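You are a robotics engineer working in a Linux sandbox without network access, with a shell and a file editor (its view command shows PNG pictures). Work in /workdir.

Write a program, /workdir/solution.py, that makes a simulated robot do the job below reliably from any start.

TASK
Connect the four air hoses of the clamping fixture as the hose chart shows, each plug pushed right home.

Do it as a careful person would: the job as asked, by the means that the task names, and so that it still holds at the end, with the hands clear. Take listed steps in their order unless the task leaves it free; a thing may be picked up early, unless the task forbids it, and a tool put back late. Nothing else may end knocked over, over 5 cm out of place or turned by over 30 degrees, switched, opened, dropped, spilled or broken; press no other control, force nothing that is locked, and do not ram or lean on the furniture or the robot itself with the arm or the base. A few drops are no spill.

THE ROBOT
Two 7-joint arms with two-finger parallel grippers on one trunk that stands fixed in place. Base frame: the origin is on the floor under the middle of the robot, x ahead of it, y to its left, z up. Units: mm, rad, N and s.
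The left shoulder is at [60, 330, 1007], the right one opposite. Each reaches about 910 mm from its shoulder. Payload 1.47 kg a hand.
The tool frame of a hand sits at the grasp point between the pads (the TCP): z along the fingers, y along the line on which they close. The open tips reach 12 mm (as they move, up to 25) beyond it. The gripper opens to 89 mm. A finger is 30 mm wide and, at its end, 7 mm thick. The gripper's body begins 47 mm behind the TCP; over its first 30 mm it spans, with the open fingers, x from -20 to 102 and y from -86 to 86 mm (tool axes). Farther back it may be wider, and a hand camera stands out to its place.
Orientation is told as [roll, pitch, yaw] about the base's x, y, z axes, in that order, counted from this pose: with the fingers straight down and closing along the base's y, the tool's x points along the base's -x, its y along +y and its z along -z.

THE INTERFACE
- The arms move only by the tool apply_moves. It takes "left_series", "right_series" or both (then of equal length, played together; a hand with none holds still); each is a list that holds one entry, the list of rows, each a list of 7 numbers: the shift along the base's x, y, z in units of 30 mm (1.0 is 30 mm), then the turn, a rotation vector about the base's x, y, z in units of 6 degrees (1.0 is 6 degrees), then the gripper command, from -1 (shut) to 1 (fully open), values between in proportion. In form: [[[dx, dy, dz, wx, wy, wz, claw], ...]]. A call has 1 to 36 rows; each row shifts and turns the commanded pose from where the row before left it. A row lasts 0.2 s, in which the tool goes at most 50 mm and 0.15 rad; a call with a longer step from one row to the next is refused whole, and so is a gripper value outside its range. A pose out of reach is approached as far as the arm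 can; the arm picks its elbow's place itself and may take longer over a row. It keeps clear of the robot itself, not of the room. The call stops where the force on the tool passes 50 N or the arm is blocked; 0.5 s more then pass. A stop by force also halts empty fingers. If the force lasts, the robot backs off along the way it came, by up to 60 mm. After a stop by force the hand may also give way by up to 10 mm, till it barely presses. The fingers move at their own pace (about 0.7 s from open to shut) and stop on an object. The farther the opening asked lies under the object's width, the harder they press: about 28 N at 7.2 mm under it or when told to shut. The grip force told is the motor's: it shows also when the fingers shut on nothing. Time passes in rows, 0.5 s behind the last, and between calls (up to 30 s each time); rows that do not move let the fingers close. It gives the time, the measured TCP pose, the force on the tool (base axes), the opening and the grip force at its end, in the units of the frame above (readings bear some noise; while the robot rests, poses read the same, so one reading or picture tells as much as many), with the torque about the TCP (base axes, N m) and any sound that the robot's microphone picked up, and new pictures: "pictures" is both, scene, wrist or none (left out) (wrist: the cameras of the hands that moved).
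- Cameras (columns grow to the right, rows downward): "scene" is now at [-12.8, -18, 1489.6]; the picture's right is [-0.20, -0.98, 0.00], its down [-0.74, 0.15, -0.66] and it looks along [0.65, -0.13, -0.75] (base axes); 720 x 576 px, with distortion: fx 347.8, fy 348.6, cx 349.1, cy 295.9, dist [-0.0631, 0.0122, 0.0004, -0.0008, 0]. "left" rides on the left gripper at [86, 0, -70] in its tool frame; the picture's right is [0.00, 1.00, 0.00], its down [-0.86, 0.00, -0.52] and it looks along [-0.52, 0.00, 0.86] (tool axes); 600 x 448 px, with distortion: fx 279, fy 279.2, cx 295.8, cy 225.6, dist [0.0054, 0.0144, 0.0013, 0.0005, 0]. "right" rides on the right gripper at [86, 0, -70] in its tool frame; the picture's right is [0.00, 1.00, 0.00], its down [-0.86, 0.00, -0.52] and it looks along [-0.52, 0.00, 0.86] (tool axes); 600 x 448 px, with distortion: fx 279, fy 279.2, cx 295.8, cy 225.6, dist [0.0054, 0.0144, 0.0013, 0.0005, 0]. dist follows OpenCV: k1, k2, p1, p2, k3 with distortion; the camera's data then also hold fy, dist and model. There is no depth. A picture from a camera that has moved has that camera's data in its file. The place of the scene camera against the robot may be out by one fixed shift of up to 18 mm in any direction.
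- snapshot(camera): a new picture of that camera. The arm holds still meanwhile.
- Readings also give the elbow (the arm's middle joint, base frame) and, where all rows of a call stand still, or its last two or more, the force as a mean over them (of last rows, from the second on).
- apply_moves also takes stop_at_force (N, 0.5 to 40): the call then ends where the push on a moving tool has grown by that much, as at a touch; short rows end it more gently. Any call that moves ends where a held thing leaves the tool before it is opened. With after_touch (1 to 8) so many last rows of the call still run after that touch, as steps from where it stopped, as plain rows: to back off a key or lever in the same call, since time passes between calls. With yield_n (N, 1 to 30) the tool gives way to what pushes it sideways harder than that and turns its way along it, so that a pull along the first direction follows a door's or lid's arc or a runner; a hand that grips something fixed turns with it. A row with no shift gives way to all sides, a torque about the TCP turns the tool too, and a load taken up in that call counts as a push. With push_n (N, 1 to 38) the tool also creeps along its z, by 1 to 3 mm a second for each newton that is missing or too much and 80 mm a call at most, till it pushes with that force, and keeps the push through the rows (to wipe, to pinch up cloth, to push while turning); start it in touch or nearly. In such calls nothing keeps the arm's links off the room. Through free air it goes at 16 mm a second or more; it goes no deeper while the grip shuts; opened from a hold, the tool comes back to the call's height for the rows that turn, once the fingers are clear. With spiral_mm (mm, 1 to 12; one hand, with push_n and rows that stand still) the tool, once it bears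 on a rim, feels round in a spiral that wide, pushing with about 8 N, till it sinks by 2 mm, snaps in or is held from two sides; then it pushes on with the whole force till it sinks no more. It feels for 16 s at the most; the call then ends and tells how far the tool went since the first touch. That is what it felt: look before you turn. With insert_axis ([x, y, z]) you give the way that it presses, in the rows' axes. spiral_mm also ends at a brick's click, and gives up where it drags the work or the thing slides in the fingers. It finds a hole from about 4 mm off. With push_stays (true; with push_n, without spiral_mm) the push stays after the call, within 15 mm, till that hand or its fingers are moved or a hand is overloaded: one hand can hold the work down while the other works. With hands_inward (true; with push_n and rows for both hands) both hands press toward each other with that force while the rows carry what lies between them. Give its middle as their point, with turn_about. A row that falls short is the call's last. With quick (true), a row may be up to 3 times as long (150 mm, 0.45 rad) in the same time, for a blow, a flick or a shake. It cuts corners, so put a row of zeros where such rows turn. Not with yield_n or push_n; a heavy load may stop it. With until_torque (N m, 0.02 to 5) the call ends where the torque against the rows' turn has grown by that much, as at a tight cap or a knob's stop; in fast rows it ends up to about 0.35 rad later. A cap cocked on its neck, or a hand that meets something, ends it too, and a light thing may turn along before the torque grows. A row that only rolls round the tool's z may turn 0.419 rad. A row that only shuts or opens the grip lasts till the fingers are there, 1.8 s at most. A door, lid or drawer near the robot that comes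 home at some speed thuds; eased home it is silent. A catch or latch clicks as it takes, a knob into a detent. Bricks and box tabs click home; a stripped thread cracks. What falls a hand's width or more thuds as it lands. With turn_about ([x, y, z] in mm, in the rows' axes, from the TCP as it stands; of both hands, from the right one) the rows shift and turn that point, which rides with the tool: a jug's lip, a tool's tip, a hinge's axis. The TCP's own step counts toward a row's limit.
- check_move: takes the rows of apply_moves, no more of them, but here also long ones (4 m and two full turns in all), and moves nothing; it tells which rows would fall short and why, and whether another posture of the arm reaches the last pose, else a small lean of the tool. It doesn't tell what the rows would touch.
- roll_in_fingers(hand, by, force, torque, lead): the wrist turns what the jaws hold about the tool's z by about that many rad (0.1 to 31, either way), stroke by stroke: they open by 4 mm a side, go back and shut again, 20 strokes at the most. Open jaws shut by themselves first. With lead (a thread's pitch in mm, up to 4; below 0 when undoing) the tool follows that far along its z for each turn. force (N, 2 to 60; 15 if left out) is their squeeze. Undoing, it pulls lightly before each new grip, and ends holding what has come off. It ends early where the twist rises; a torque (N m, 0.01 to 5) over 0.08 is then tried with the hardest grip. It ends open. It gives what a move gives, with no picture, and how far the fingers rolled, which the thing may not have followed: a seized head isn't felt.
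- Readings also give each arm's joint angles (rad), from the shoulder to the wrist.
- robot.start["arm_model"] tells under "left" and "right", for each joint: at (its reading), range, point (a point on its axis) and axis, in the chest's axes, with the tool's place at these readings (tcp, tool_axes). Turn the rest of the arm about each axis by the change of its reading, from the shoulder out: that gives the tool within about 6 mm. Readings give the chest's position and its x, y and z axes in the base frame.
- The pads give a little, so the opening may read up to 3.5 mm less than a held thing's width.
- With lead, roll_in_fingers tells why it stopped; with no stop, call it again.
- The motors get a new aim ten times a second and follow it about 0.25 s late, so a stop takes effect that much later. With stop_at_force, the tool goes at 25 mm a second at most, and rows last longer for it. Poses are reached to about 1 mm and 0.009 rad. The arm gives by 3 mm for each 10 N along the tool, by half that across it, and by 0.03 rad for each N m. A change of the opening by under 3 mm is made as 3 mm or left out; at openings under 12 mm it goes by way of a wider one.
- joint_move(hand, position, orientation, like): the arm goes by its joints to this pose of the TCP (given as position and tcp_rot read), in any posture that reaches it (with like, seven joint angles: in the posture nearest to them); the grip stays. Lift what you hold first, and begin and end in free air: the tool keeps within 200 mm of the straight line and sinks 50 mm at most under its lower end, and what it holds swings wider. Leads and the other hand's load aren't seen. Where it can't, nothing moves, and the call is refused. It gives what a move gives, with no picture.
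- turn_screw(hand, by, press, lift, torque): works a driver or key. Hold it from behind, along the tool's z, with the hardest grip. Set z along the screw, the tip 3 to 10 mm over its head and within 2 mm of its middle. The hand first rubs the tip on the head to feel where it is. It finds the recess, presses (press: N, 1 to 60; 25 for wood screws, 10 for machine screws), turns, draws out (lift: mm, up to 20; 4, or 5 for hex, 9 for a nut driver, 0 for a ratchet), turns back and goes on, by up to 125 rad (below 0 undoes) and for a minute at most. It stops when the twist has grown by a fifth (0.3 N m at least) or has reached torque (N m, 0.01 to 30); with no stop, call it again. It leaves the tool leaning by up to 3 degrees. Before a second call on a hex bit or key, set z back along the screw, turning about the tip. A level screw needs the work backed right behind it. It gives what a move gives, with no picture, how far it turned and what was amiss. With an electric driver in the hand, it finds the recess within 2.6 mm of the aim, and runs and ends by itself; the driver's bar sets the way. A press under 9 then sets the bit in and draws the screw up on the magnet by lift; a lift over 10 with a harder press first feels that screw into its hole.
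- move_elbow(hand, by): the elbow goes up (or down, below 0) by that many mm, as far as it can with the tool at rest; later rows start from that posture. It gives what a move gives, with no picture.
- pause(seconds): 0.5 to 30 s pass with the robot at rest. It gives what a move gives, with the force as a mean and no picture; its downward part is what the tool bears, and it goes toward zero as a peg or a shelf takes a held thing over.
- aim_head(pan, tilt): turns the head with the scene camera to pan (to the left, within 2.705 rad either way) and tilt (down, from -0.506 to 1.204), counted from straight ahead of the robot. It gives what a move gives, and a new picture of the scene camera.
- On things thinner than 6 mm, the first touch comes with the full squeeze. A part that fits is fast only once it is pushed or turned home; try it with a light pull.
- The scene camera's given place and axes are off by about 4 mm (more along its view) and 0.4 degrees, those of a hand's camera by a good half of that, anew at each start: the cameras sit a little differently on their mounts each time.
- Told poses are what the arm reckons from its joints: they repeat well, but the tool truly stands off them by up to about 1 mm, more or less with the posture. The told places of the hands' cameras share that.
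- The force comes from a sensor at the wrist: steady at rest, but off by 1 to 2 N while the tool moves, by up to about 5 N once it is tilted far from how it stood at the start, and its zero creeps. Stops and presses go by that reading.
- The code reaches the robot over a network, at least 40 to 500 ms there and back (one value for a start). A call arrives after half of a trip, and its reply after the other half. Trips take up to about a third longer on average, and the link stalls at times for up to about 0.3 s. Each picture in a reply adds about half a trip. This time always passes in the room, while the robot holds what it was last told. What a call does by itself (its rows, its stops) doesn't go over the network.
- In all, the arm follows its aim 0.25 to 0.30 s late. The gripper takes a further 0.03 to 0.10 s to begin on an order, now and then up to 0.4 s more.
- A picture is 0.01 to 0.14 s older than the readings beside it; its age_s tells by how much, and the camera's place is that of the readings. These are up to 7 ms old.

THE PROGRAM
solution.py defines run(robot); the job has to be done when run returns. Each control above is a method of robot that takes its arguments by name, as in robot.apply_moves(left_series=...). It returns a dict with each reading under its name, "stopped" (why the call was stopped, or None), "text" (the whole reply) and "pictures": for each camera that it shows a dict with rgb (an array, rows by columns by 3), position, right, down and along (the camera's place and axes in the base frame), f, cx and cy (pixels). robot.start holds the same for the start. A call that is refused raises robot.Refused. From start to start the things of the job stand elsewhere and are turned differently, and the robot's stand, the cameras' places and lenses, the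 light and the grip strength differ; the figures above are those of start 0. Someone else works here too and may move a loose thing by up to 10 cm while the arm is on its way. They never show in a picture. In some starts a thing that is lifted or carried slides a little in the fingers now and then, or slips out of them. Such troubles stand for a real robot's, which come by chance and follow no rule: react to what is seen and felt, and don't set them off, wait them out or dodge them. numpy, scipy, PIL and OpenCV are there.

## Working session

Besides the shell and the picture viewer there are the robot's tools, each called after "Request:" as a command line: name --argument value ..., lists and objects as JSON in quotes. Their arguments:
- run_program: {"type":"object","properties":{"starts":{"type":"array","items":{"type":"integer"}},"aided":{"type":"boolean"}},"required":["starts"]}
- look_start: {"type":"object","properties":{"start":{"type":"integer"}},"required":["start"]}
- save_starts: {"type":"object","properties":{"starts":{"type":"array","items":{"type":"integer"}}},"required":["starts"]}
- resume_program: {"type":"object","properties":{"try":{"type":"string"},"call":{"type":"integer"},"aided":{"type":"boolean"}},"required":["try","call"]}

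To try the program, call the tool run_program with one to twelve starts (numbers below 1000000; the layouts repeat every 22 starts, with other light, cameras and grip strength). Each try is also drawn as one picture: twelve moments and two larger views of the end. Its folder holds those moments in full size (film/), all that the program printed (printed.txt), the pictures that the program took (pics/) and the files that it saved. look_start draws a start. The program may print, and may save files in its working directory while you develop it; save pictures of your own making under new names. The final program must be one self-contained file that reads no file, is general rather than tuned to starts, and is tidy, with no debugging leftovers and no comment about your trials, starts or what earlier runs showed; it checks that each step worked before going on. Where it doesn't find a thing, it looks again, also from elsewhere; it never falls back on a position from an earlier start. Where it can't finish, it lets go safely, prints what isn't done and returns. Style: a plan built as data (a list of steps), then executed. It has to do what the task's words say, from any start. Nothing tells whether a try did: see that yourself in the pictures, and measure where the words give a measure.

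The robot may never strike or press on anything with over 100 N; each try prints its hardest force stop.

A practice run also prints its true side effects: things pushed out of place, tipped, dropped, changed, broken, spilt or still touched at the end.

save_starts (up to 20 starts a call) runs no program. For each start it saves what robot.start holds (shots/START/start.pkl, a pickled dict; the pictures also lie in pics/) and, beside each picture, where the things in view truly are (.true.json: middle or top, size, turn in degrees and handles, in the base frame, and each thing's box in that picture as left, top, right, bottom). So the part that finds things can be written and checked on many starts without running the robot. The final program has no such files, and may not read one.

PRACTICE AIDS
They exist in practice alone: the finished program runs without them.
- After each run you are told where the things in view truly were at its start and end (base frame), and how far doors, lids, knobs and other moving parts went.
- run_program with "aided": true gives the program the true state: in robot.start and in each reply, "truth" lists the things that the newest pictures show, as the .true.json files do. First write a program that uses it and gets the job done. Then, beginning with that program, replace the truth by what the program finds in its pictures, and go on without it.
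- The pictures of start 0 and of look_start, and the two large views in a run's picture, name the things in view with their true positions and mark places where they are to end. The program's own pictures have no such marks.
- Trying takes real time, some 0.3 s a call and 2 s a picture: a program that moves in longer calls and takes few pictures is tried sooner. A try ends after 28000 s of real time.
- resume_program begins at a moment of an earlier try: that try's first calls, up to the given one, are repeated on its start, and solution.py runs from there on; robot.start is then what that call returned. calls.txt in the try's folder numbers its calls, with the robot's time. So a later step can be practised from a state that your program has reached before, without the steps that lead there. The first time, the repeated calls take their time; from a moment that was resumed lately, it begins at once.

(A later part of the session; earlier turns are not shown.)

View /workdir/tmp/m.png

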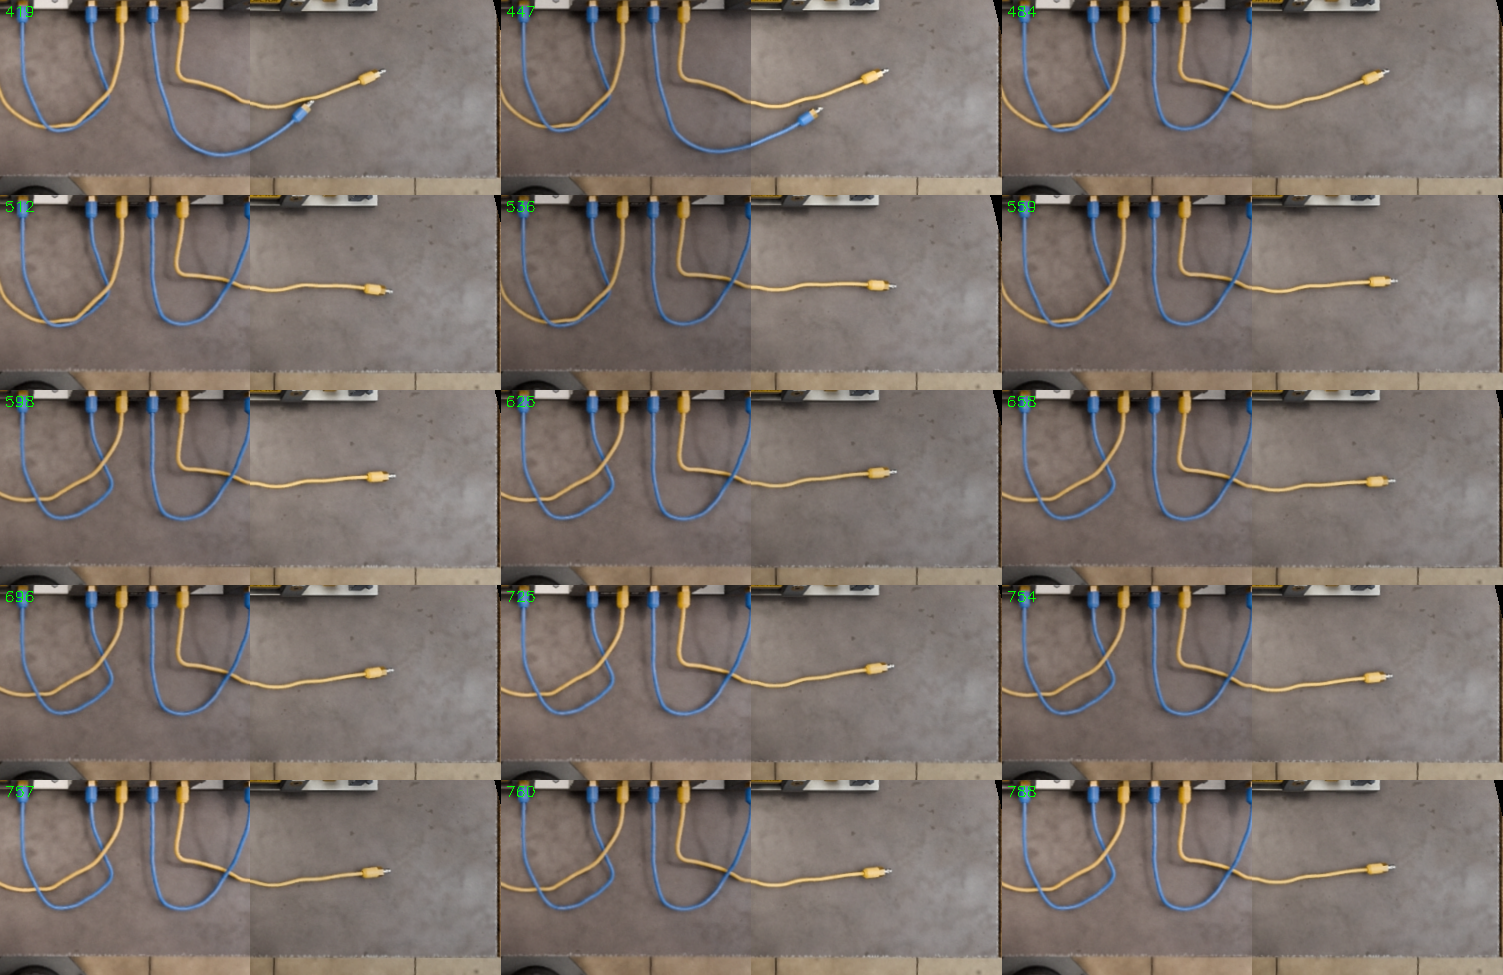

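```bash
cd /workdir && ls && md5sum solution.py && wc -l src/*.py && cat src/m_job.py
```

```text
__pycache__
dev
pics
runs
shots
solution.py
src
src_v1
src_v2
src_v3
src_v4
src_v5
src_v6
src_v7
src_v8
src_v9
start0
tmp
e8bff7e19b6185ce342c94eeaab8f18a  solution.py
  118 src/a_geo.py
  145 src/b_fixture.py
  259 src/d_hoses.py
  164 src/h_hand.py
  589 src/m_job.py
   75 src/z_run.py
 1350 total

# ------------------------------------------------------------------ the job

LEAN = 20.0            # of the fingers toward a plug's tip
GRIP_CORNER = -25.0    # the place of the fingers' lowest corner along a plug
FINGER_ROOM = 17.5     # what the fingers need beside a plug, from its axis
HOVER = 115.0          # height of the finger tips that clears everything on the table
STAND_OFF = 50.0       # of a plug's tip from its port, for the look at both
PLUG_ENTRY = PLUG_TIP - PLUG_SHOULDER
PAST_RIM = 2.8         # a tip that gets this deep is in the bore
RIM_FORCE, WIGGLE_FORCE, HOME_FORCE = 16.0, 26.0, 40.0
WIGGLE = [(0, 2), (1.5, 1), (1.5, -1), (0, -2), (-1.5, -1), (-1.5, 1), (0, 0)]  # to the left, up
BORE_SEARCH = [(0, 0), (0, 2.5), (0, -2.5), (0, 5), (2.5, 0), (-2.5, 0), (0, -5), (0, 7.5)]
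HAUL = [(-200, 0, 100), (-110, 0, 195), (-110, 0.55, 175), (-110, 1, 100), (-115, 1, 40)]
VIEWPOINTS = [(-220, 200), (-250, 260), (-200, 160), (-235, 310)]


class Job:
    def __init__(self, robot):
        self.hands = [Hand(robot, "left"), Hand(robot, "right")]
        self.fixture = None
        self.chart = None
        self.views, self.plugs = [], []
        self.touched = True
        self.viewpoint = 0
        self.grips = []
        self.home = set()
        self.connected = []

    # ---- looking

    def locate(self, attempt):
        """Finds the fixture and reads the chart."""
        back, out = [(0, 0), (70, -20), (40, 70), (-20, 40)][attempt % 4]
        go({hand: [500 - back, hand.side * (150 + out), 1000, -180 * hand.side, -48, 0]
            for hand in self.hands})
        pictures = [hand.look() for hand in self.hands]
        self.fixture = find_fixture(pictures)
        self.chart = read_chart(pictures, self.fixture)
        say(self.fixture, self.chart)  #DBG
        go({hand: [430, hand.side * 300, 1050, -180 * hand.side, 0, 0] for hand in self.hands})
        self.park(*self.hands)

    def feel_table(self, attempt):
        """Gauges the table's height by touch, on a bare spot."""
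        fixture, hand = self.fixture, self.hands[attempt % 2]
        side = hand.side * (230 - 80 * (attempt // 2))
        hand.set_gap(0)
        hand.go(low_pose(fixture.over_table(-200, side, HOVER), fixture.heading, LEAN))
        view = TableView(hand.look(), fixture)
        spots = view.plane(0, span(-200, -80, 5), side + span(-100, 100, 5)).reshape(-1, 3)
        room = distances(spots, view.clutter())
        if room.max() < 25:
            raise Setback("no bare spot on the table")
        height = self.touch_down(hand, low_pose(spots[room.argmax()], fixture.heading, LEAN), slack=12)
        if height is None:
            raise Setback("the fingers did not feel the table")
        fixture.middle[2] += height
        say("table", fixture.table)  #DBG
        self.lift_off(hand)

    def survey(self):
        """All plugs and hoses; looks anew if any was touched, and from elsewhere if need be."""
        if self.touched:
            self.views = []
            for _ in range(3):
                depth, side = VIEWPOINTS[self.viewpoint % len(VIEWPOINTS)]
                for hand in self.hands:
                    hand.claw = 1.0
                go({hand: np.r_[self.fixture.over_table(depth, hand.side * side, 360),
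                                self.fixture.heading, LEAN, 0] for hand in self.hands})
                self.views += [TableView(hand.look(), self.fixture) for hand in self.hands]
                plugs = find_plugs(self.views, self.plugs)
                note_survey(self, self.views[-2:], plugs)  #DBG
                if sum(plug.plain for plug in plugs) == len(PORTS):
                    break
                self.viewpoint += 1
            self.plugs, self.touched = plugs, False
        return self.plugs

    def charted(self, port):
        """The port that the chart joins to this one, and the colour of their hose."""
        first, second, colour = next(line for line in self.chart if port in line[:2])
        return second if port == first else first, colour

    def plug_for(self, port):
        """The plug that is in this port or is to go into it."""
        plugs = self.survey()
        seated = {plug.port: plug for plug in plugs if plug.port}
        if port in seated:
            return seated[port]
        far_port, colour = self.charted(port)
        partner = seated.get(far_port)
        loose = [p for p in plugs if p.colour == colour and not p.port]
        if partner:
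            only_one = sum(p.colour == colour for p in seated.values()) == 3
            for plug in loose:
                if plug.other.port == partner.port or only_one:
                    return plug
            raise Setback(f"the hose from port {partner.port} shows no free end")
        lines = [line[:2] for line in self.chart
                 if line[2] == colour and not any(name in seated for name in line[:2])]
        loose = [p for p in loose if not p.other.port]
        count = min(len(lines), len(loose) // 2)
        choices = [{name: end for line, plug in zip(served, ends)
                    for name, end in zip(line, (plug, plug.other))}
                   for served in combinations(lines, count) for ends in permutations(loose, count)
                   if not any(plug.other in ends for plug in ends)]
        choice = min(choices, key=lambda choice: sum(
            np.sum((plug.centre - self.fixture.port(name)) ** 2) for name, plug in choice.items()))
        if port not in choice:
            raise Setback(f"a loose {colour} hose is not in view")
        return choice[port]

    # ---- moving

    def park(self, *hands):
        go({hand: [400, hand.side * 470, 1050, 0, LEAN, 0] for hand in hands})

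    def choose_hand(self, *poses):
        """The hand that suits these poses, with the other one out of its way."""
        side = np.mean([pose[1] for pose in poses])
        for hand, other in sorted(permutations(self.hands), key=lambda pair: -pair[0].side * side):
            self.park(other)
            if hand.reaches(shifted(poses[0], HOVER * UP), *poses):
                return hand
        return None

    def touch_down(self, hand, pose, slack=3.5):
        """Lowers the finger tips to the table; tells how far above the pose they felt it."""
        self.touched = True
        hand.go(shifted(pose, HOVER * UP))
        hand.go(shifted(pose, (18 + slack) * UP), stride=25)
        for force in (3, 6):
            if hand.move(shifted(pose, -(2 + slack) * UP), stride=2.5, stop_at_force=force):
                hand.go(shifted(pose, 0.8 * UP))
                say("touch none")  #DBG
                return None
            height = hand.position[2] - pose[2]
            say("touch", height)  #DBG
            if height < slack:
                hand.go(shifted(pose, (height + 0.8 * (height < HOSE_RADIUS)) * UP))
                return height
        self.spread(hand, hand.gap + 20)  # shoves it aside
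        raise Setback("the fingers came down on something")

    def spread(self, hand, gap):
        if not self.fixture.in_the_way(outline(hand.pose, gap)):
            hand.set_gap(gap)

    def lay_down(self, hand, pose):
        """Sets a plug on the table and opens wide just over it, so that nothing clings."""
        hand.move(pose, stride=4, stop_at_force=4)
        hand.set_gap(hand.gap + 10)
        hand.go(shifted(hand.pose, 18 * UP))
        self.spread(hand, 55)

    def lift_off(self, hand):
        rise = self.fixture.table + HOVER + 30 - hand.position[2]
        if rise > 1:
            hand.go(shifted(hand.pose, rise * UP), stride=20)

    def carry(self, hand, *poses):
        """Moves what is held, minding a hose that snags and a plug that slips out."""
        width = hand.gap
        if not hand.move(*poses, stride=10, turn=5, stop_at_force=12) or hand.gap < width - 3:
            say("carry", hand.stopped, hand.gap, hand.force)  #DBG
            hand.settle()
            raise Setback("the hose caught" if hand.holding else "the plug slipped out of the fingers")

    def carry_height(self, plug):
        """A plug goes high where its slack hose might else sweep a loose one off the table."""
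        depths = [self.fixture.local(p.hose)[:, 0].min() for p in self.plugs
                  if not p.port and not p.other.port and plug not in (p, p.other)]
        return 150 if min(depths, default=0) < TABLE_EDGE + 55 else 65

    def let_go(self):
        """Lays what is held back where it was taken, and raises both hands."""
        self.touched = True
        for hand in self.hands:
            if hand.holding:
                depth = self.fixture.local(hand.position)[0]
                away = shifted(hand.pose, min(-100 - depth, 0) * self.fixture.inward)
                if hand.move(away, stride=5, stop_at_force=20):
                    hand.move(shifted(hand.gripped_at, 45 * UP), stride=10, turn=5, stop_at_force=12)
                    self.lay_down(hand, np.r_[hand.position[:2], hand.gripped_at[2], hand.pose[3:]])
                else:
                    hand.set_gap(hand.gap + 10)
            if self.fixture:
                self.lift_off(hand)

    # ---- making a plug free to be gripped

    def grip_pose(self, plug):
        corner = plug.point(GRIP_CORNER)
        return low_pose(np.r_[corner[:2], self.fixture.table], plug.heading, LEAN)

    def near_fixture(self, plug):
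        return self.fixture.in_the_way(outline(self.grip_pose(plug), 28))

    def finger_room(self, plug):
        """How far from the plug's axis the outsides of the fingers may come down."""
        a, b, _ = plug.local(plug.view.clutter(plug)).T
        limits = [np.abs(b[(a > GRIP_CORNER - 4) & (a < -6) & (np.abs(b) > 8)]), [99]]
        flanks = b[(a > -6) & (a < 10) & (np.abs(b) < 15)]
        over_tip = (a > PLUG_SHOULDER) & (a < 30) & (np.abs(b) < 12)
        if over_tip.sum() > 20 or (np.any(flanks > 8) and np.any(flanks < -8)):
            return 0  # a hose lies on it and would be carried along
        points, radii = self.neighbours(plug)
        a, b, _ = plug.local(points).T
        limits.append((np.abs(b) - 1.7 * radii)[(a > GRIP_CORNER - 12) & (a < 8)])
        return np.concatenate(limits).min()

    def tries(self, point):
        """How often the fingers have reached for this spot already."""
        return sum(np.linalg.norm(spot - point) < 8 for spot in self.grips)

    def lies_free(self, plug):
        return (not self.near_fixture(plug) and self.finger_room(plug) >= FINGER_ROOM
                and self.tries(plug.point(GRIP_CORNER)) < 2)

    def remoteness(self, port):
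        """Plugs near the fixture go first, so that no hose is carried over or hooked round them."""
        try:
            plug = self.plug_for(port)
        except Setback:
            return 400
        return -self.fixture.local(plug.centre)[0] + 40 * (not plug.port and not self.lies_free(plug))

    def neighbours(self, plug):
        """Points along the other lying plugs, each with the radius there."""
        along = span(PLUG_REAR, PLUG_TIP, 2)
        others = [p for p in self.plugs if not p.port
                  and (p.colour != plug.colour or np.linalg.norm(p.centre - plug.centre) > 13)]
        points = np.reshape([other.point(along) for other in others], (-1, 3))
        return points, np.tile(plug_radius(along), len(others))

    def look_closely(self, hand, plug, heading):
        """The plug as seen from straight above."""
        corner = plug.centre - 63 * ahead(heading) + (HOVER - PLUG_RADIUS) * UP
        hand.go(hand.facing(low_pose(corner, heading, LEAN))[0])
        seen = TableView(hand.look(), self.fixture).fit_plug(plug.colour, plug.centre, plug.heading)
        note_pick(self, plug, seen, self.finger_room(seen))  #DBG
        if (seen.match < 0.62 or np.linalg.norm(seen.centre - plug.centre) > 13
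                or abs(wrap(seen.heading - plug.heading)) > 25):
            self.viewpoint += 1
            raise Setback("the plug is not where it was seen")
        return seen

    def pinch_pose(self, plug, along, turn):
        """Upright fingers round a plug: so they grip it even where they stand on other hoses."""
        corner = plug.point(along) - FINGER_HALF_WIDTH * ahead(plug.heading + turn)
        return low_pose(np.r_[corner[:2], self.fixture.table], plug.heading + turn, 0)

    def find_holds(self, plug):
        """The ways to pinch a plug: how crowded each is, its place along the plug, the hand's turn."""
        points, radii = self.neighbours(plug)
        hose_a, hose_b, _ = plug.local(plug.view.clutter(plug)).T
        plug_a, plug_b, _ = plug.local(points).T

        def crowding(along):
            radius, beside = plug_radius(along - FINGER_HALF_WIDTH), np.abs(hose_a - along) < 18
            flanks = [np.sum(beside & (np.abs(hose_b - side * (radius + 5)) < 3)) for side in (-1, 1)]
            room = np.min((np.abs(plug_b) - radii)[np.abs(plug_a - along) < 17], initial=25)
            lack = FINGER_ROOM - PLUG_RADIUS + radius - room
            return (3 * max(lack, 0) - room + min(flanks) / 2 + sum(flanks) / 20
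                    + abs(along + 7) / 8 - 1.5 * radius + 15 * self.tries(plug.point(along)))

        askew = plug.heading - self.fixture.heading
        return [(crowding(along) + abs(wrap(askew + turn)) / 90, along, turn)
                for along, turn in product((-24, -16, -7, 2, 10, 16, 26), (0, 180))
                if not self.fixture.in_the_way(outline(self.pinch_pose(plug, along, turn), 28))]

    def find_place(self, plug, port):
        """The plug as it would lie with room round it, after a short move that trails its hose."""
        fixture, (points, _) = self.fixture, self.neighbours(plug)
        ways, fars, turns = np.array(list(product(
            span(0, 340, 20), (30, 50, 75, 105, 140), span(-90, 90, 30)))).T
        centres, headings = plug.centre + fars[:, None] * ahead(ways), plug.heading + turns
        bodies = centres + span(-26, PLUG_TIP, 8)[:, None, None] * ahead(headings)
        room = np.minimum(distances(bodies.reshape(-1, 3), plug.view.clutter(plug, with_hose=True)),
                          distances(bodies.reshape(-1, 3), points) - 14)
        depths, sides, _ = np.moveaxis(fixture.local(bodies), -1, 0)
        trail = bodies[0] - plug.hose[15]
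        slack = np.linalg.norm(plug.hose[0] - plug.hose[15]) - np.linalg.norm(trail, axis=1)
        askew = wrap(headings - np.degrees(np.arctan2(trail[:, 1], trail[:, 0])))
        worth = (np.minimum(room.reshape(depths.shape).min(axis=0), 30) - fars / 15
                 - np.maximum(slack, 0) / 4 - np.abs(askew) / 12
                 - np.maximum(np.abs(wrap(headings - fixture.heading)) - 110, 0)
< truncated lines 318-330 >
...ys it where it has room."""
        holds = [(crowding + 8 * (plug is not wanted), plug, hold)
                 for plug in self.plugs if not plug.port and plug.distance(wanted) < 45
                 for crowding, *hold in self.find_holds(plug)]
        for _, plug, hold in sorted(holds, key=lambda hold: hold[0])[:6]:
            laid = self.find_place(plug, port)
            if hand := self.choose_hand(self.pinch_pose(plug, *hold), self.pinch_pose(laid, *hold)):
                break
        else:
            raise Setback("the plug is out of reach")
        say("relay", hand.name, hold, plug is wanted)  #DBG
        self.grips.append(plug.point(hold[0]))
        seen = self.look_closely(hand, plug, plug.heading + hold[1])
        start, end = (hand.facing(self.pinch_pose(p, *hold))[0] for p in (seen, laid))
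        radius = plug_radius(hold[0] - FINGER_HALF_WIDTH)
        hand.set_gap(2 * radius + 6)
        self.touch_down(hand, start, slack=7.8)
        hand.set_gap(0)
        say("pinch", hand.gap)  #DBG
        if hand.gap < 2 * radius - 3:
            raise Setback("the fingers did not close on the plug")
        self.carry(hand, shifted(start, 35 * UP), shifted(end, 35 * UP))
        self.lay_down(hand, shifted(end, 1.5 * UP))
        self.lift_off(hand)
        plug.centre = laid.centre

    def rake(self, plug):
        """Draws a hose away from the fixture, with the shut finger tips behind it or else on top."""
        fixture = self.fixture
        way = np.vstack([plug.point(span(-16, 8, HOSE_STEP)[::-1]), plug.hose])
        depths, sides, _ = fixture.local(way).T
        depths = ndimage.maximum_filter(depths, 5)
        taken = [PORTS[p.port] for p in self.plugs if p.port]
        places = [i for i in range(len(way) - (25 if plug.other.port else 4))
                  if depths[i] < -10 and all(abs(sides[i] - side) > 36 for side in taken)]
        if not places:
            raise Setback("no room behind the hose for the fingers")
        i = min(places, key=lambda i: HOSE_STEP * abs(i - 9) + 200 * (i < 9) + 60 * self.tries(way[i])
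                + np.interp(depths[i], [-38, -28, -10], [0, 100, 500]))
        self.grips.append(way[i])
        depth = min(depths[i] + 12, -26 if depths[i] < -32 else -17)
        lean = max(np.degrees(np.arccos(min((-3 - depth) / (2 * FINGER_HALF_WIDTH), 1))), 40)
        start = low_pose(fixture.over_table(depth, sides[i]), fixture.heading, lean)
        pull = np.clip(fixture.local(plug.centre)[0] + 108, 40, 110)
        hand = self.choose_hand(start)
        if hand is None:
            raise Setback("the hose is out of reach")
        say("rake", hand.name, i, depths[i], sides[i], lean, pull)  #DBG
        hand.set_gap(0)
        height = self.touch_down(hand, start, slack=12 if i >= 9 else 2 * PLUG_RADIUS + 3)
        if height and height > HOSE_RADIUS + 1:
            hand.go(shifted(hand.pose, -1.5 * UP))
        hand.move(shifted(hand.pose, -pull * fixture.inward), stride=5, stop_at_force=12)
        hand.move(shifted(hand.pose, 8 * fixture.inward + 15 * UP), stride=6, stop_at_force=12)
        self.lift_off(hand)

    def haul_in(self, point, heading, port):
        """Pinches a hose at the table's edge and draws its end up, to the side of its port."""
        fixture = self.fixture
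        start = low_pose(point - HOSE_RADIUS * UP - FINGER_HALF_WIDTH * ahead(heading), heading, 0)
        side, goal = fixture.local(point)[1], np.sign(PORTS[port]) * 200
        way = [low_pose(fixture.over_table(depth, side + share * (goal - side), height),
                        fixture.heading, LEAN) for depth, share, height in HAUL]
        hand = self.choose_hand(start, *way)
        if hand is None:
            raise Setback("the hose is out of reach")
        hand.set_gap(28)
        self.touch_down(hand, start, slack=3)
        hand.set_gap(0)
        say("haul", hand.name, fixture.local(point), heading, hand.gap)  #DBG
        if not hand.holding:
            raise Setback("the fingers did not close on the hose")
        hand.move(*way, stride=10, turn=5, stop_at_force=10)
        say("hauled", fixture.local(hand.position), hand.stopped, hand.gap, hand.force)  #DBG
        self.lay_down(hand, low_pose(fixture.over_table(*fixture.local(hand.position)[:2], 3),
                                     fixture.heading, LEAN))
        self.lift_off(hand)

    def fetch(self, port):
        """The plug for a port; if that isn't plain to see, its hose may hang off the table."""
        known = [p for p in self.survey() if p.plain]
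        with suppress(Setback):
            plug = self.plug_for(port)
            if plug.port or plug in known:
                return plug
        colour = self.charted(port)[1]
        lost = [self.charted(p.port)[0] for p in self.plugs
                if p.port and p.colour == colour and not p.plain]
        goal = lost[0] if lost and port not in lost else port
        for view in self.views[::1 if PORTS[goal] > 0 else -1]:
            if stray := view.stray_hose(colour, known):
                self.haul_in(*stray, goal)
                raise Setback("the hose had to be drawn back onto the table first")
        return self.plug_for(port)

    def make_free(self, plug, port):
        """Moves a plug that can't be gripped as it lies; the step then starts anew."""
        if self.find_holds(plug):
            self.relay(plug, port)
            raise Setback("the plug had to be laid free first")
        self.rake(plug)
        raise Setback("the plug had to be drawn from the fixture first")

    def clear_front(self, attempt, port):
        """Gets the plug for a port away from the fixture, before other hoses hang over it."""
        plug = self.fetch(port)
        if not plug.port and self.near_fixture(plug):
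            self.make_free(plug, port)

    def pick(self, hand, plug, port):
        """Grips a plug by its sleeve."""
        seen = self.look_closely(hand, plug, plug.heading)
        if not self.lies_free(seen):
            self.make_free(plug, port)
        self.grips.append(plug.point(GRIP_CORNER))
        hand.set_gap(np.clip(2 * (self.finger_room(seen) - FINGER_TIP - 1), 20, 28))
        self.touch_down(hand, hand.facing(self.grip_pose(seen))[0])
        hand.set_gap(0)
        say("grip", hand.gap)  #DBG
        if not 13 < hand.gap < 18.5:
            raise Setback("the fingers did not close on the plug")

    # ---- plugging in

    def port_pose(self, port, stand_off):
        """The pose that holds a gripped plug's tip so far in front of a port."""
        fixture = self.fixture
        corner = (fixture.port(port) - (stand_off + PLUG_TIP - GRIP_CORNER) * fixture.inward
                  - PLUG_RADIUS * UP)
        return low_pose(corner, fixture.heading, LEAN)

    def find_mouth(self, picture, port, marks):
        fixture = self.fixture

        def score(x):
            place = fixture.port(port) + x[0] * fixture.inward + x[1] * fixture.left
            return marks.match(picture, place, fixture.heading, 0.5)

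        guess = max(product(span(-8, 8, 1), span(-8, 8, 2)), key=score)
        (depth, side), match = climb(score, guess, [1, 1])
        say("mouth", port, depth, side, match)  #DBG
        if match < 0.55:
            raise Setback(f"port {port} is not in view")
        return fixture.port(port) + depth * fixture.inward + side * fixture.left

    def aim(self, hand, colour, port):
        """Looks at plug and port together; gives the pose that sets the tip on the mouth."""
        fixture, picture = self.fixture, hand.look()
        mouth = self.find_mouth(picture, port, PORT_MARKS)
        corner = hand.position - low_pose(np.zeros(3), *hand.pose[3:5])[:3]
        expected = corner - GRIP_CORNER * fixture.inward + PLUG_RADIUS * UP
        held, match = TableView(picture, fixture).fit_held_plug(colour, expected, fixture.heading)
        slide, side, _ = fixture.axes @ (held - expected)
        note_held(self, hand, held, match, slide, side)  #DBG
        if match < 0.6 or not -7 < slide < 9 or abs(side) > 3:
            raise Setback("the plug has shifted in the fingers")
        shift = mouth - held - PLUG_TIP * fixture.inward
        return shifted(hand.pose, [shift[0], shift[1], 0])

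    def press(self, hand, unloaded, origin, deepest):
        """Pushes along the line through origin till just past the snap; tells how deep it got.

        The arm gives way under the load, so each stride also steers it back onto that line.
        """
        axes, held = self.fixture.axes, attitude(*hand.pose[3:])
        lead, steer, twist, twisted, force = np.zeros((5, 3))
        wiggle, at_limit, since_snap = cycle(WIGGLE), 0, 0
        for _ in range(60):
            stride = np.clip(0.6 * (HOME_FORCE + force[0]), 0, 2)
            step = stride * (lead / lead[0] if lead[0] > 3 else np.array([1.0, 0, 0])) + steer
            before = hand.position
            hand.play([hand.row(step @ axes / 2, twist / 2)] * 2 + [hand.row()] * 2)
            lead, twisted = lead + step - axes @ (hand.position - before), twisted + twist
            force, place = axes @ (hand.force - unloaded), axes @ (hand.position - origin)
            sway = next(wiggle) if -force[0] > WIGGLE_FORCE and not hand.snapped else (0, 0)
            steer = np.r_[0, np.clip(0.8 * (sway - place[1:]) + 0.2 * force[1:], -3, 3)]
            twist = Rotation.from_matrix(held @ attitude(*hand.pose[3:]).T).as_rotvec(degrees=True)
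            note_press(self, place, force, lead, hand)  #DBG
            at_limit += -force[0] > HOME_FORCE - 3
            since_snap += hand.snapped
            if (since_snap > 2 or hand.stopped or place[0] > deepest or at_limit > len(WIGGLE)
                    or (place[0] < PAST_RIM and -force[0] > RIM_FORCE)):
                break
        if not hand.stopped:
            hand.play([hand.row(-lead @ axes / 4, -twisted / 4)] * 4)
        return place[0]

    def insert(self, hand, at_mouth):
        """Feels for the bore, round the aim if the tip meets the rim, and pushes the plug in."""
        inward, left = self.fixture.inward, self.fixture.left

        def depth():
            return (hand.position - at_mouth[:3]) @ inward

        for side, rise in BORE_SEARCH:
            line = shifted(at_mouth, side * left + rise * UP)
            drawn_back = shifted(hand.pose, -max(depth() + 5, 0) * inward)
            hand.move(drawn_back, shifted(line, -5 * inward), stride=8)
            hand.go(shifted(line, -4 * inward))
            hand.settle()
            if hand.gap < 13:
                raise Setback("the plug slipped out of the fingers")
            unloaded = hand.force
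            hand.move(shifted(line, PLUG_ENTRY * inward), stride=1.2, stop_at_force=8)
            say("enter", side, rise, depth(), hand.force - unloaded, true_tip(self, hand))  #DBG
            reached = self.press(hand, unloaded, at_mouth[:3], PLUG_ENTRY + 5)
            if hand.snapped or reached > 6.5:
                return
            if reached > PAST_RIM:
                raise Setback("the plug jams in the mouth of the port")
        raise Setback("the plug does not find the bore")

    def shortfall(self, hand, colour, port):
        """Lets go and looks from above how far the plug stands out of its home place."""
        fixture = self.fixture
        hand.set_gap(28)
        self.lift_off(hand)
        hand.go(shifted(self.port_pose(port, 70), 50 * UP))
        picture = hand.look()
        home = self.find_mouth(picture, port, LABEL_MARKS) - PLUG_SHOULDER * fixture.inward
        seen = TableView(picture, fixture).fit_plug(colour, home, fixture.heading)
        short, side, _ = fixture.axes @ (home - seen.centre)
        say("short", short, side, seen.match, true_tip(self, hand, port))  #DBG
        if seen.match < (0.45 if hand.snapped else 0.6) or abs(side) > 4 or short > 12:
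            raise Setback(f"the plug did not stay in port {port}")
        return short, seen

    def push_from_behind(self, hand, plug, short):
        """Presses a plug home by the back of its sleeve, the fingers round the hose."""
        pose = low_pose(plug.point(PLUG_REAR - 34) - 18 * UP, self.fixture.heading, 12)
        hand.set_gap(26)
        hand.go(shifted(pose, 60 * UP))
        if not any(hand.move(pose, stride=5, stop_at_force=10) for _ in range(2)):
            raise Setback("the fingers don't get behind the plug")
        hand.set_gap(7)
        hand.settle()
        origin = hand.position - PAST_RIM * self.fixture.inward
        self.press(hand, hand.force, origin, PAST_RIM + short + 13)

    def connect(self, attempt, port):
        """Puts the right plug into a port and sees that it is home."""
        plug = self.fetch(port)
        if plug.port and port in self.home:
            return
        self.home.discard(port)
        deepest = self.port_pose(port, -PLUG_ENTRY - 25)
        if plug.port:
            hand = self.choose_hand(deepest)
            if hand is None:
                raise Setback(f"port {port} is out of reach")
            hand.snapped = False
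        else:
            hand = self.lies_free(plug) and self.choose_hand(self.grip_pose(plug), deepest)
            if not hand:
                self.make_free(plug, port)
            self.pick(hand, plug, port)
            ready = self.port_pose(port, STAND_OFF)
            ready[2] = hand.position[2] + PORT_HEIGHT - PLUG_RADIUS
            raised = shifted(hand.pose, self.carry_height(plug) * UP)
            say("height", self.carry_height(plug))  #DBG
            self.carry(hand, raised, np.r_[ready[:2], raised[2], ready[3:]], ready)
            hand.snapped = False
            self.insert(hand, self.aim(hand, plug.colour, port))
        self.touched = True
        short, seen = self.shortfall(hand, plug.colour, port)
        if short > (3.0 if hand.snapped else 1.0):
            self.push_from_behind(hand, seen, short)
            short, seen = self.shortfall(hand, plug.colour, port)
            if short > (3.0 if hand.snapped else 2.0):
                raise Setback(f"the plug in port {port} is not home")
        plug.port = port
        self.home.add(port)

    def check(self, attempt):
        """Compares the hoses in the ports with the chart."""
        self.touched = True
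        seated = {plug.port: plug for plug in self.survey() if plug.port in self.home}
        self.connected = [(*ends, colour) for *ends, colour in self.chart
                          if all(end in seated and seated[end].colour == colour for end in ends)]
        for first, second, _ in self.connected:
            if seated[first].other and seated[first].other.port != second:
                print(f"In doubt: the hose from {first} can't be followed to {second} by eye.")
        if self.connected != self.chart:
            raise Setback(f"{len(self.connected)} of {len(self.chart)} hoses are connected")

    def withdraw(self, attempt):
        self.let_go()
        self.park(*self.hands)
```

```bash
cd /workdir && cat src/h_hand.py src/z_run.py && cat dev/build.sh dev/final.sh
```

```text
# ------------------------------------------------------------------ the hands

# The hand, in its own axes.
FINGER_REACH, FINGER_HALF_WIDTH, FINGER_TIP = 25.2, 15.0, 7.0
OPEN = 88.8
OPEN_TIP = np.array([15.5, OPEN / 2, 9.7])
OPEN_TIP_EDGES = np.array([[(0, -7.0, -12.0), (0, -1.6, -2.0)], [(0, 1.8, 0.3), (0, 6.6, 0.3)],
                           [(0, 7.3, -0.6), (0, 7.3, -8.0)]])


def low_pose(corner, heading, lean):
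    """The pose that puts the lowest corner of the finger tips at a point."""
    tilt = attitude(heading, lean, 0)
    return np.r_[corner - tilt @ [-FINGER_HALF_WIDTH, 0, FINGER_REACH], heading, lean, 0]


def shifted(pose, shift):
    return np.r_[pose[:3] + shift, pose[3:]]


def outline(pose, gap):
    """Points that stand out on the hand: finger tips, knuckles, body and camera."""
    finger = [(FINGER_TIP, FINGER_REACH), (14.5, 16), (14.5, -18), (33, -28), (52, -38)]
    points = [(x, gap / 2 + y, z) for y, z in finger for x in (-15, 15)]
    points += [(-28, 52, -47), (28, 52, -47), (102, 20, -52)]
    points += [(x, -y, z) for x, y, z in points]
    return pose[:3] + np.array(points) @ attitude(*pose[3:]).T


class Hand:
    def __init__(self, robot, name):
        self.robot, self.name = robot, name
        self.side = 1 if name == "left" else -1
        self.claw = 1.0
        self.camera_errors = []
        self.gripped_at = None
        self.snapped = False
        self.take(robot.start)

    def take(self, reply):
        """Keeps the readings of a reply."""
        def reading(key):
            return np.array(reply[f"{self.name}_{key}"], float)

        turn = Rotation.from_euler("xyz", reading("tcp_rot")) * Rotation.from_euler("z", np.pi)
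        heading, roll, pitch = turn.as_euler("ZXY", degrees=True)
        wrist = self.side * np.degrees(reading("joint angles")[6])
        self.pose = np.r_[reading("position"), wrist + wrap(heading - wrist), -pitch, roll]
        self.force = np.array(reply.get(f"{self.name}_mean force", reading("contact_force")), float)
        self.gap = float(reading("finger_gap"))
        self.stopped = reply.get("stopped")
        self.snapped |= "snap" in str(reply.get("heard", ""))

    @property
    def position(self):
        return self.pose[:3]

    def rows(self, poses, stride, turn):
        """Rows that lead from the present pose through the given ones."""
        rows, here = [], self.pose
        for goal in np.array(poses, float):
            change = goal - here
            count = max(np.linalg.norm(change[:3]) / stride, np.linalg.norm(change[3:]) / turn, 1)
            way = np.linspace(here, goal, int(np.ceil(count)) + 1)
            for a, b in zip(way, way[1:]):
                twist = Rotation.from_matrix(attitude(*b[3:]) @ attitude(*a[3:]).T)
                rows.append(self.row(b[:3] - a[:3], twist.as_rotvec(degrees=True)))
            here = goal
        return rows

    def row(self, shift=(0, 0, 0), twist=(0, 0, 0)):
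        return [*(float(s) / 30 for s in shift), *(float(t) / 6 for t in twist), self.claw]

    def play(self, rows, **options):
        return play({self: rows}, **options)

    def move(self, *poses, stride=35.0, turn=7.0, **options):
        """Moves through the poses; tells whether the hand got to the last one."""
        return self.play(self.rows(poses, stride, turn), **options)

    def go(self, pose, stride=35.0):
        go({self: pose}, stride)

    def settle(self):
        self.play([self.row()] * 3)

    def set_gap(self, gap):
        self.claw = float(np.clip(2 * gap / OPEN - 1, -1, 1))
        self.gripped_at = self.pose if gap == 0 else None
        if not self.play([self.row()] * 2):
            self.settle()

    @property
    def holding(self):
        return self.gripped_at is not None and self.gap > 2

    def facing(self, pose):
        """The same pose with its heading as near as may be to the middle of the wrist's range."""
        along_arm = np.degrees(np.arctan2(pose[1] - 330 * self.side, pose[0] - 60))
        twist = wrap(pose[3] - along_arm)
        return np.r_[pose[:3], along_arm + twist, pose[4:]], abs(twist)

    def reaches(self, *poses):
        poses, twists = zip(*map(self.facing, poses))
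        if max(twists) > 145:
            return False
        reply = self.robot.check_move(**{f"{self.name}_series": [self.rows(poses, 250, 60)]})
        return not reply.get(f"{self.name} hand would fall short")

    def look(self):
        picture = Picture(self.robot.snapshot(camera=self.name)["pictures"][self.name])
        if self.gap > OPEN - 1 and len(self.camera_errors) < 5:
            self.gauge_camera(picture)
        if not self.camera_errors:
            raise Setback(f"the {self.name} camera does not show its fingers")
        picture.position += attitude(*self.pose[3:]) @ np.median(self.camera_errors, axis=0)
        return picture

    def gauge_camera(self, picture):
        """Finds how far the camera sits off its mount, from where it shows the open finger tips."""
        axes, light = attitude(*self.pose[3:]).T, np.log(picture.grey + 10)
        starts, ends = OPEN_TIP_EDGES.transpose(1, 0, 2)
        outward = np.cross([1, 0, 0], ends - starts) / np.linalg.norm(ends - starts, axis=1)[:, None]
        edge = OPEN_TIP + np.linspace(starts, ends, 10)

        def contrast(errors, width):
            inner, outer = (np.vstack([side, side * [1, -1, 1]]).reshape(-1, 3)
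                            for side in (edge - width * outward, edge + width * outward))
            origins = self.position - (np.atleast_2d(errors) @ axes)[:, None]
            return np.nan_to_num(picture.sample(light, origins + outer @ axes)
                                 - picture.sample(light, origins + inner @ axes))

        errors = np.array(list(product(span(-10, 10, 1), span(-8, 8, 1), span(-10, 10, 1))))
        guess = errors[np.minimum(contrast(errors, 1.0), 0.5).mean(axis=1).argmax()]
        error, _ = climb(lambda error: contrast(error, 0.45).mean(), guess, [0.7, 0.7, 0.7])
        if np.mean(contrast(error, 1.0) > 0.15) > 0.88:
            self.camera_errors.append(error)
        say("cam", self.name, error, np.mean(contrast(error, 1.0) > 0.15))  #DBG


def play(rows_of, **options):
    """Plays rows for one hand or for both; tells whether they ran to their end."""
    robot, count = next(iter(rows_of)).robot, max(map(len, rows_of.values()))
    for first in range(0, count, 36):
        series = {f"{hand.name}_series": [(rows + [hand.row()] * count)[first:min(first + 36, count)]]
                  for hand, rows in rows_of.items()}
        reply = robot.apply_moves(**series, **options)
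        for hand in rows_of:
            hand.take(reply)
        if reply.get("stopped"):
            return False
    return True


def go(pose_of, stride=35.0):
    """Moves one hand or both through free air; a hose that slides off them doesn't end it."""
    for _ in range(3):
        if play({hand: hand.rows([pose], stride, 7.0) for hand, pose in pose_of.items()}):
            return
        reason = next(iter(pose_of)).stopped
        if "held thing" not in reason:
            break
    raise Setback(f"a move {reason}")


# ------------------------------------------------------------------ the plan

ROUNDS = 2


@dataclass(eq=False)
class Step:
    title: str
    action: Callable
    arguments: tuple = ()
    rank: Callable = lambda *arguments: 0
    attempts: int = 4


def preparation(job):
    return [Step("find the fixture and read the chart", job.locate),
            Step("feel the table", job.feel_table)]


def plan(job):
    """Stages of steps: the valve ends, out of the crowded middle, go first; short loops before long."""
    loops = sorted(job.chart, key=lambda line: abs(PORTS[line[0]] - PORTS[line[1]]))
    valve_ends = [(port, colour) for port, _, colour in job.chart]
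    cylinder_ends = [(port, colour) for _, port, colour in loops]
    return [
        [Step(f"make room for plug {port}", job.clear_front, (port,), job.remoteness)
         for port, _ in valve_ends],
        [Step(f"{colour} plug into port {port}", job.connect, (port,), job.remoteness, attempts=8)
         for port, colour in valve_ends],
        [Step(f"make room for plug {port}", job.clear_front, (port,), job.remoteness)
         for port, _ in cylinder_ends],
        [Step(f"{colour} plug into port {port}", job.connect, (port,), attempts=8)
         for port, colour in cylinder_ends],
        [Step("check the hoses against the chart", job.check, attempts=2)],
    ]


def carry_out(job, robot, steps):
    """Runs the steps by rank, putting off those that keep failing; tells whether all worked."""
    failures = {step: 0 for step in steps}
    complete = True
    while failures:
        step = next(iter(failures))
        try:
            step = min(failures, key=lambda s: (failures[s] // 3, s.rank(*s.arguments)))
            step.action(failures[step], *step.arguments)
            print(f"{step.title}: done")
            del failures[step]
        except (Setback, robot.Refused) as setback:
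            print(f"{step.title}: {setback}")
            with suppress(Setback, robot.Refused):
                job.let_go()
            failures[step] += 1
            if failures[step] == step.attempts:
                complete = False
                del failures[step]
    return complete


def run(robot):
    job = Job(robot)
    if all(carry_out(job, robot, [step]) for step in preparation(job)):
        for _ in range(ROUNDS):
            for stage in plan(job):
                carry_out(job, robot, stage)
            if job.connected == job.chart:
                break
    carry_out(job, robot, [Step("take the hands clear", job.withdraw)])
    if job.chart is None:
        print("Not done: no hose is connected.")
    for first, second, colour in job.chart or []:
        if (first, second, colour) not in job.connected:
            print(f"Not done: the {colour} hose from {first} to {second}.")
#!/bin/bash
# usage: build.sh [experiment.py]
cd /workdir
cat src/[a-y]_*.py ${1:-src/z_run.py} dev/wrap.py > solution.py
python3 -m py_compile solution.py
#!/bin/bash
# tidy build: no debugging lines, no wrap
cd /workdir
cat src/[a-y]_*.py src/z_run.py | grep -v '#DBG$' | python3 -c "
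import sys,re
s=sys.stdin.read()
s=re.sub(r'\n+(# -{20,} [^\n]*)\n+', r'\n\n\n\1\n\n', s)
s=re.sub(r'(# -{20,} [^\n]*)\n\n(?=@|def |class )', r'\1\n\n', s)
open('solution.py','w').write(s.rstrip()+'\n')"
python3 -m py_compile solution.py && python3 -m pyflakes solution.py 2>/dev/null
```

```bash
cd /workdir && md5sum solution.py && sed -n 310,335p src/m_job.py && ls runs | tail -14 && cat runs/040_start164/printed.txt | head -60
```

```text
e8bff7e19b6185ce342c94eeaab8f18a  solution.py
        else:
            raise Setback("the plug is out of reach")
        say("relay", hand.name, hold, plug is wanted)  #DBG
        self.grips.append(plug.point(hold[0]))
        seen = self.look_closely(hand, plug, plug.heading + hold[1])
        start, end = (hand.facing(self.pinch_pose(p, *hold))[0] for p in (seen, laid))
        radius = plug_radius(hold[0] - FINGER_HALF_WIDTH)
        hand.set_gap(2 * radius + 6)
        self.touch_down(hand, start, slack=7.8)
        hand.set_gap(0)
        say("pinch", hand.gap)  #DBG
        if hand.gap < 2 * radius - 3:
            raise Setback("the fingers did not close on the plug")
        self.carry(hand, shifted(start, 35 * UP), shifted(end, 35 * UP))
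        self.lay_down(hand, shifted(end, 1.5 * UP))
        self.lift_off(hand)
        plug.centre = laid.centre

    def rake(self, plug):
        """Draws a hose away from the fixture, with the shut finger tips behind it or else on top."""
        fixture = self.fixture
        way = np.vstack([plug.point(span(-16, 8, HOSE_STEP)[::-1]), plug.hose])
        depths, sides, _ = fixture.local(way).T
        depths = ndimage.maximum_filter(depths, 5)
        taken = [PORTS[p.port] for p in self.plugs if p.port]
        places = [i for i in range(len(way) - (25 if plug.other.port else 4))
038_start127
039_start127
040_start154
040_start155
040_start156
040_start157
040_start158
040_start159
040_start160
040_start161
040_start162
040_start163
040_start164
040_start165
find the fixture and read the chart: done
feel the table: done
make room for plug 2: the plug had to be drawn from the fixture first
make room for plug 4: done
make room for plug 2: done
make room for plug 1: done
make room for plug 3: done
yellow plug into port 4: done
yellow plug into port 2: the plug had to be laid free first
blue plug into port 1: the plug had to be laid free first
blue plug into port 1: the plug had to be laid free first
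blue plug into port 1: done
yellow plug into port 2: done
blue plug into port 3: the plug had to be laid free first
blue plug into port 3: the plug had to be laid free first
blue plug into port 3: the plug had to be laid free first
blue plug into port 3: the plug had to be laid free first
blue plug into port 3: done
make room for plug D: the plug had to be drawn from the fixture first
make room for plug A: done
make room for plug D: done
make room for plug C: done
make room for plug B: done
blue plug into port B: done
blue plug into port C: the plug had to be laid free first
blue plug into port C: done
yellow plug into port D: the plug had to be laid free first
yellow plug into port D: the plug had to be laid free first
yellow plug into port D: the plug had to be laid free first
yellow plug into port A: done
yellow plug into port D: the plug had to be laid free first
yellow plug into port D: the plug had to be laid free first
yellow plug into port D: the plug had to be laid free first
yellow plug into port D: the plug had to be laid free first
yellow plug into port D: the plug had to be laid free first
check the hoses against the chart: 3 of 4 hoses are connected
check the hoses against the chart: 3 of 4 hoses are connected
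make room for plug 2: done
make room for plug 1: done
make room for plug 4: done
make room for plug 3: done
yellow plug into port 2: done
blue plug into port 1: done
yellow plug into port 4: done
blue plug into port 3: done
make room for plug A: done
make room for plug B: done
make room for plug C: done
make room for plug D: done
blue plug into port B: done
blue plug into port C: done
yellow plug into port D: the plug had to be laid free first
yellow plug into port D: the plug had to be laid free first
yellow plug into port D: the plug had to be laid free first
yellow plug into port A: done
yellow plug into port D: the plug had to be laid free first
yellow plug into port D: the plug had to be laid free first
yellow plug into port D: the plug had to be laid free first
yellow plug into port D: the fingers came down on something
yellow plug into port D: the plug had to be laid free first
```

```bash
cd /workdir && ls runs/040_start164 && wc -l runs/040_start164/calls.txt && ls runs/040_start164/pics | grep png | head -120 | tr '\n' ' ' && sed -n 1,5p runs/040_start164/calls.txt | cut -c1-200
```

```text
calls.txt
film
film.png
pics
printed.txt
solution.py
920 runs/040_start164/calls.txt
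000_left.png 000_right.png 000_scene.png 002_left.png 003_right.png 011_left.png 020_left.png 021_right.png 024_left.png 025_right.png 050_left.png 051_right.png 054_left.png 055_right.png 060_right.png 071_right.png 097_right.png 099_left.png 100_right.png 105_right.png 122_left.png 123_right.png 128_right.png 143_left.png 144_right.png 149_right.png 164_left.png 165_right.png 170_right.png 179_right.png 201_right.png 204_left.png 205_right.png 209_right.png 219_right.png 242_right.png 244_left.png 245_right.png 250_left.png 265_left.png 266_right.png 270_left.png 285_left.png 286_right.png 290_left.png 306_left.png 307_right.png 311_left.png 326_left.png 327_right.png 331_right.png 341_right.png 361_right.png 364_left.png 365_right.png 377_left.png 378_right.png 383_left.png 391_left.png 417_left.png 419_left.png 420_right.png 433_right.png 447_left.png 448_right.png 453_right.png 461_right.png 482_right.png 484_left.png 485_right.png 497_right.png 512_left.png 513_right.png 521_right.png 536_left.png 537_right.png 545_right.png 559_left.png 560_right.png 565_left.png 573_left.png 596_left.png 598_left.png 599_right.png 611_right.png 625_left.png 626_right.png 643_right.png 658_left.png 659_right.png 682_right.png 696_left.png 697_right.png 709_right.png 725_left.png 726_right.png 738_right.png 754_left.png 755_right.png 757_left.png 758_right.png 760_left.png 761_right.png 773_right.png 788_left.png 789_right.png 802_right.png 817_left.png 818_right.png 830_right.png 845_left.png 846_right.png 858_right.png 873_left.png 874_right.png 887_right.png 901_left.png 902_right.png 914_right.png 930_left.png 1 2.1 s apply_moves
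2 2.4 s snapshot
3 2.8 s snapshot
4 11.3 s apply_moves
5 17.5 s apply_moves
```

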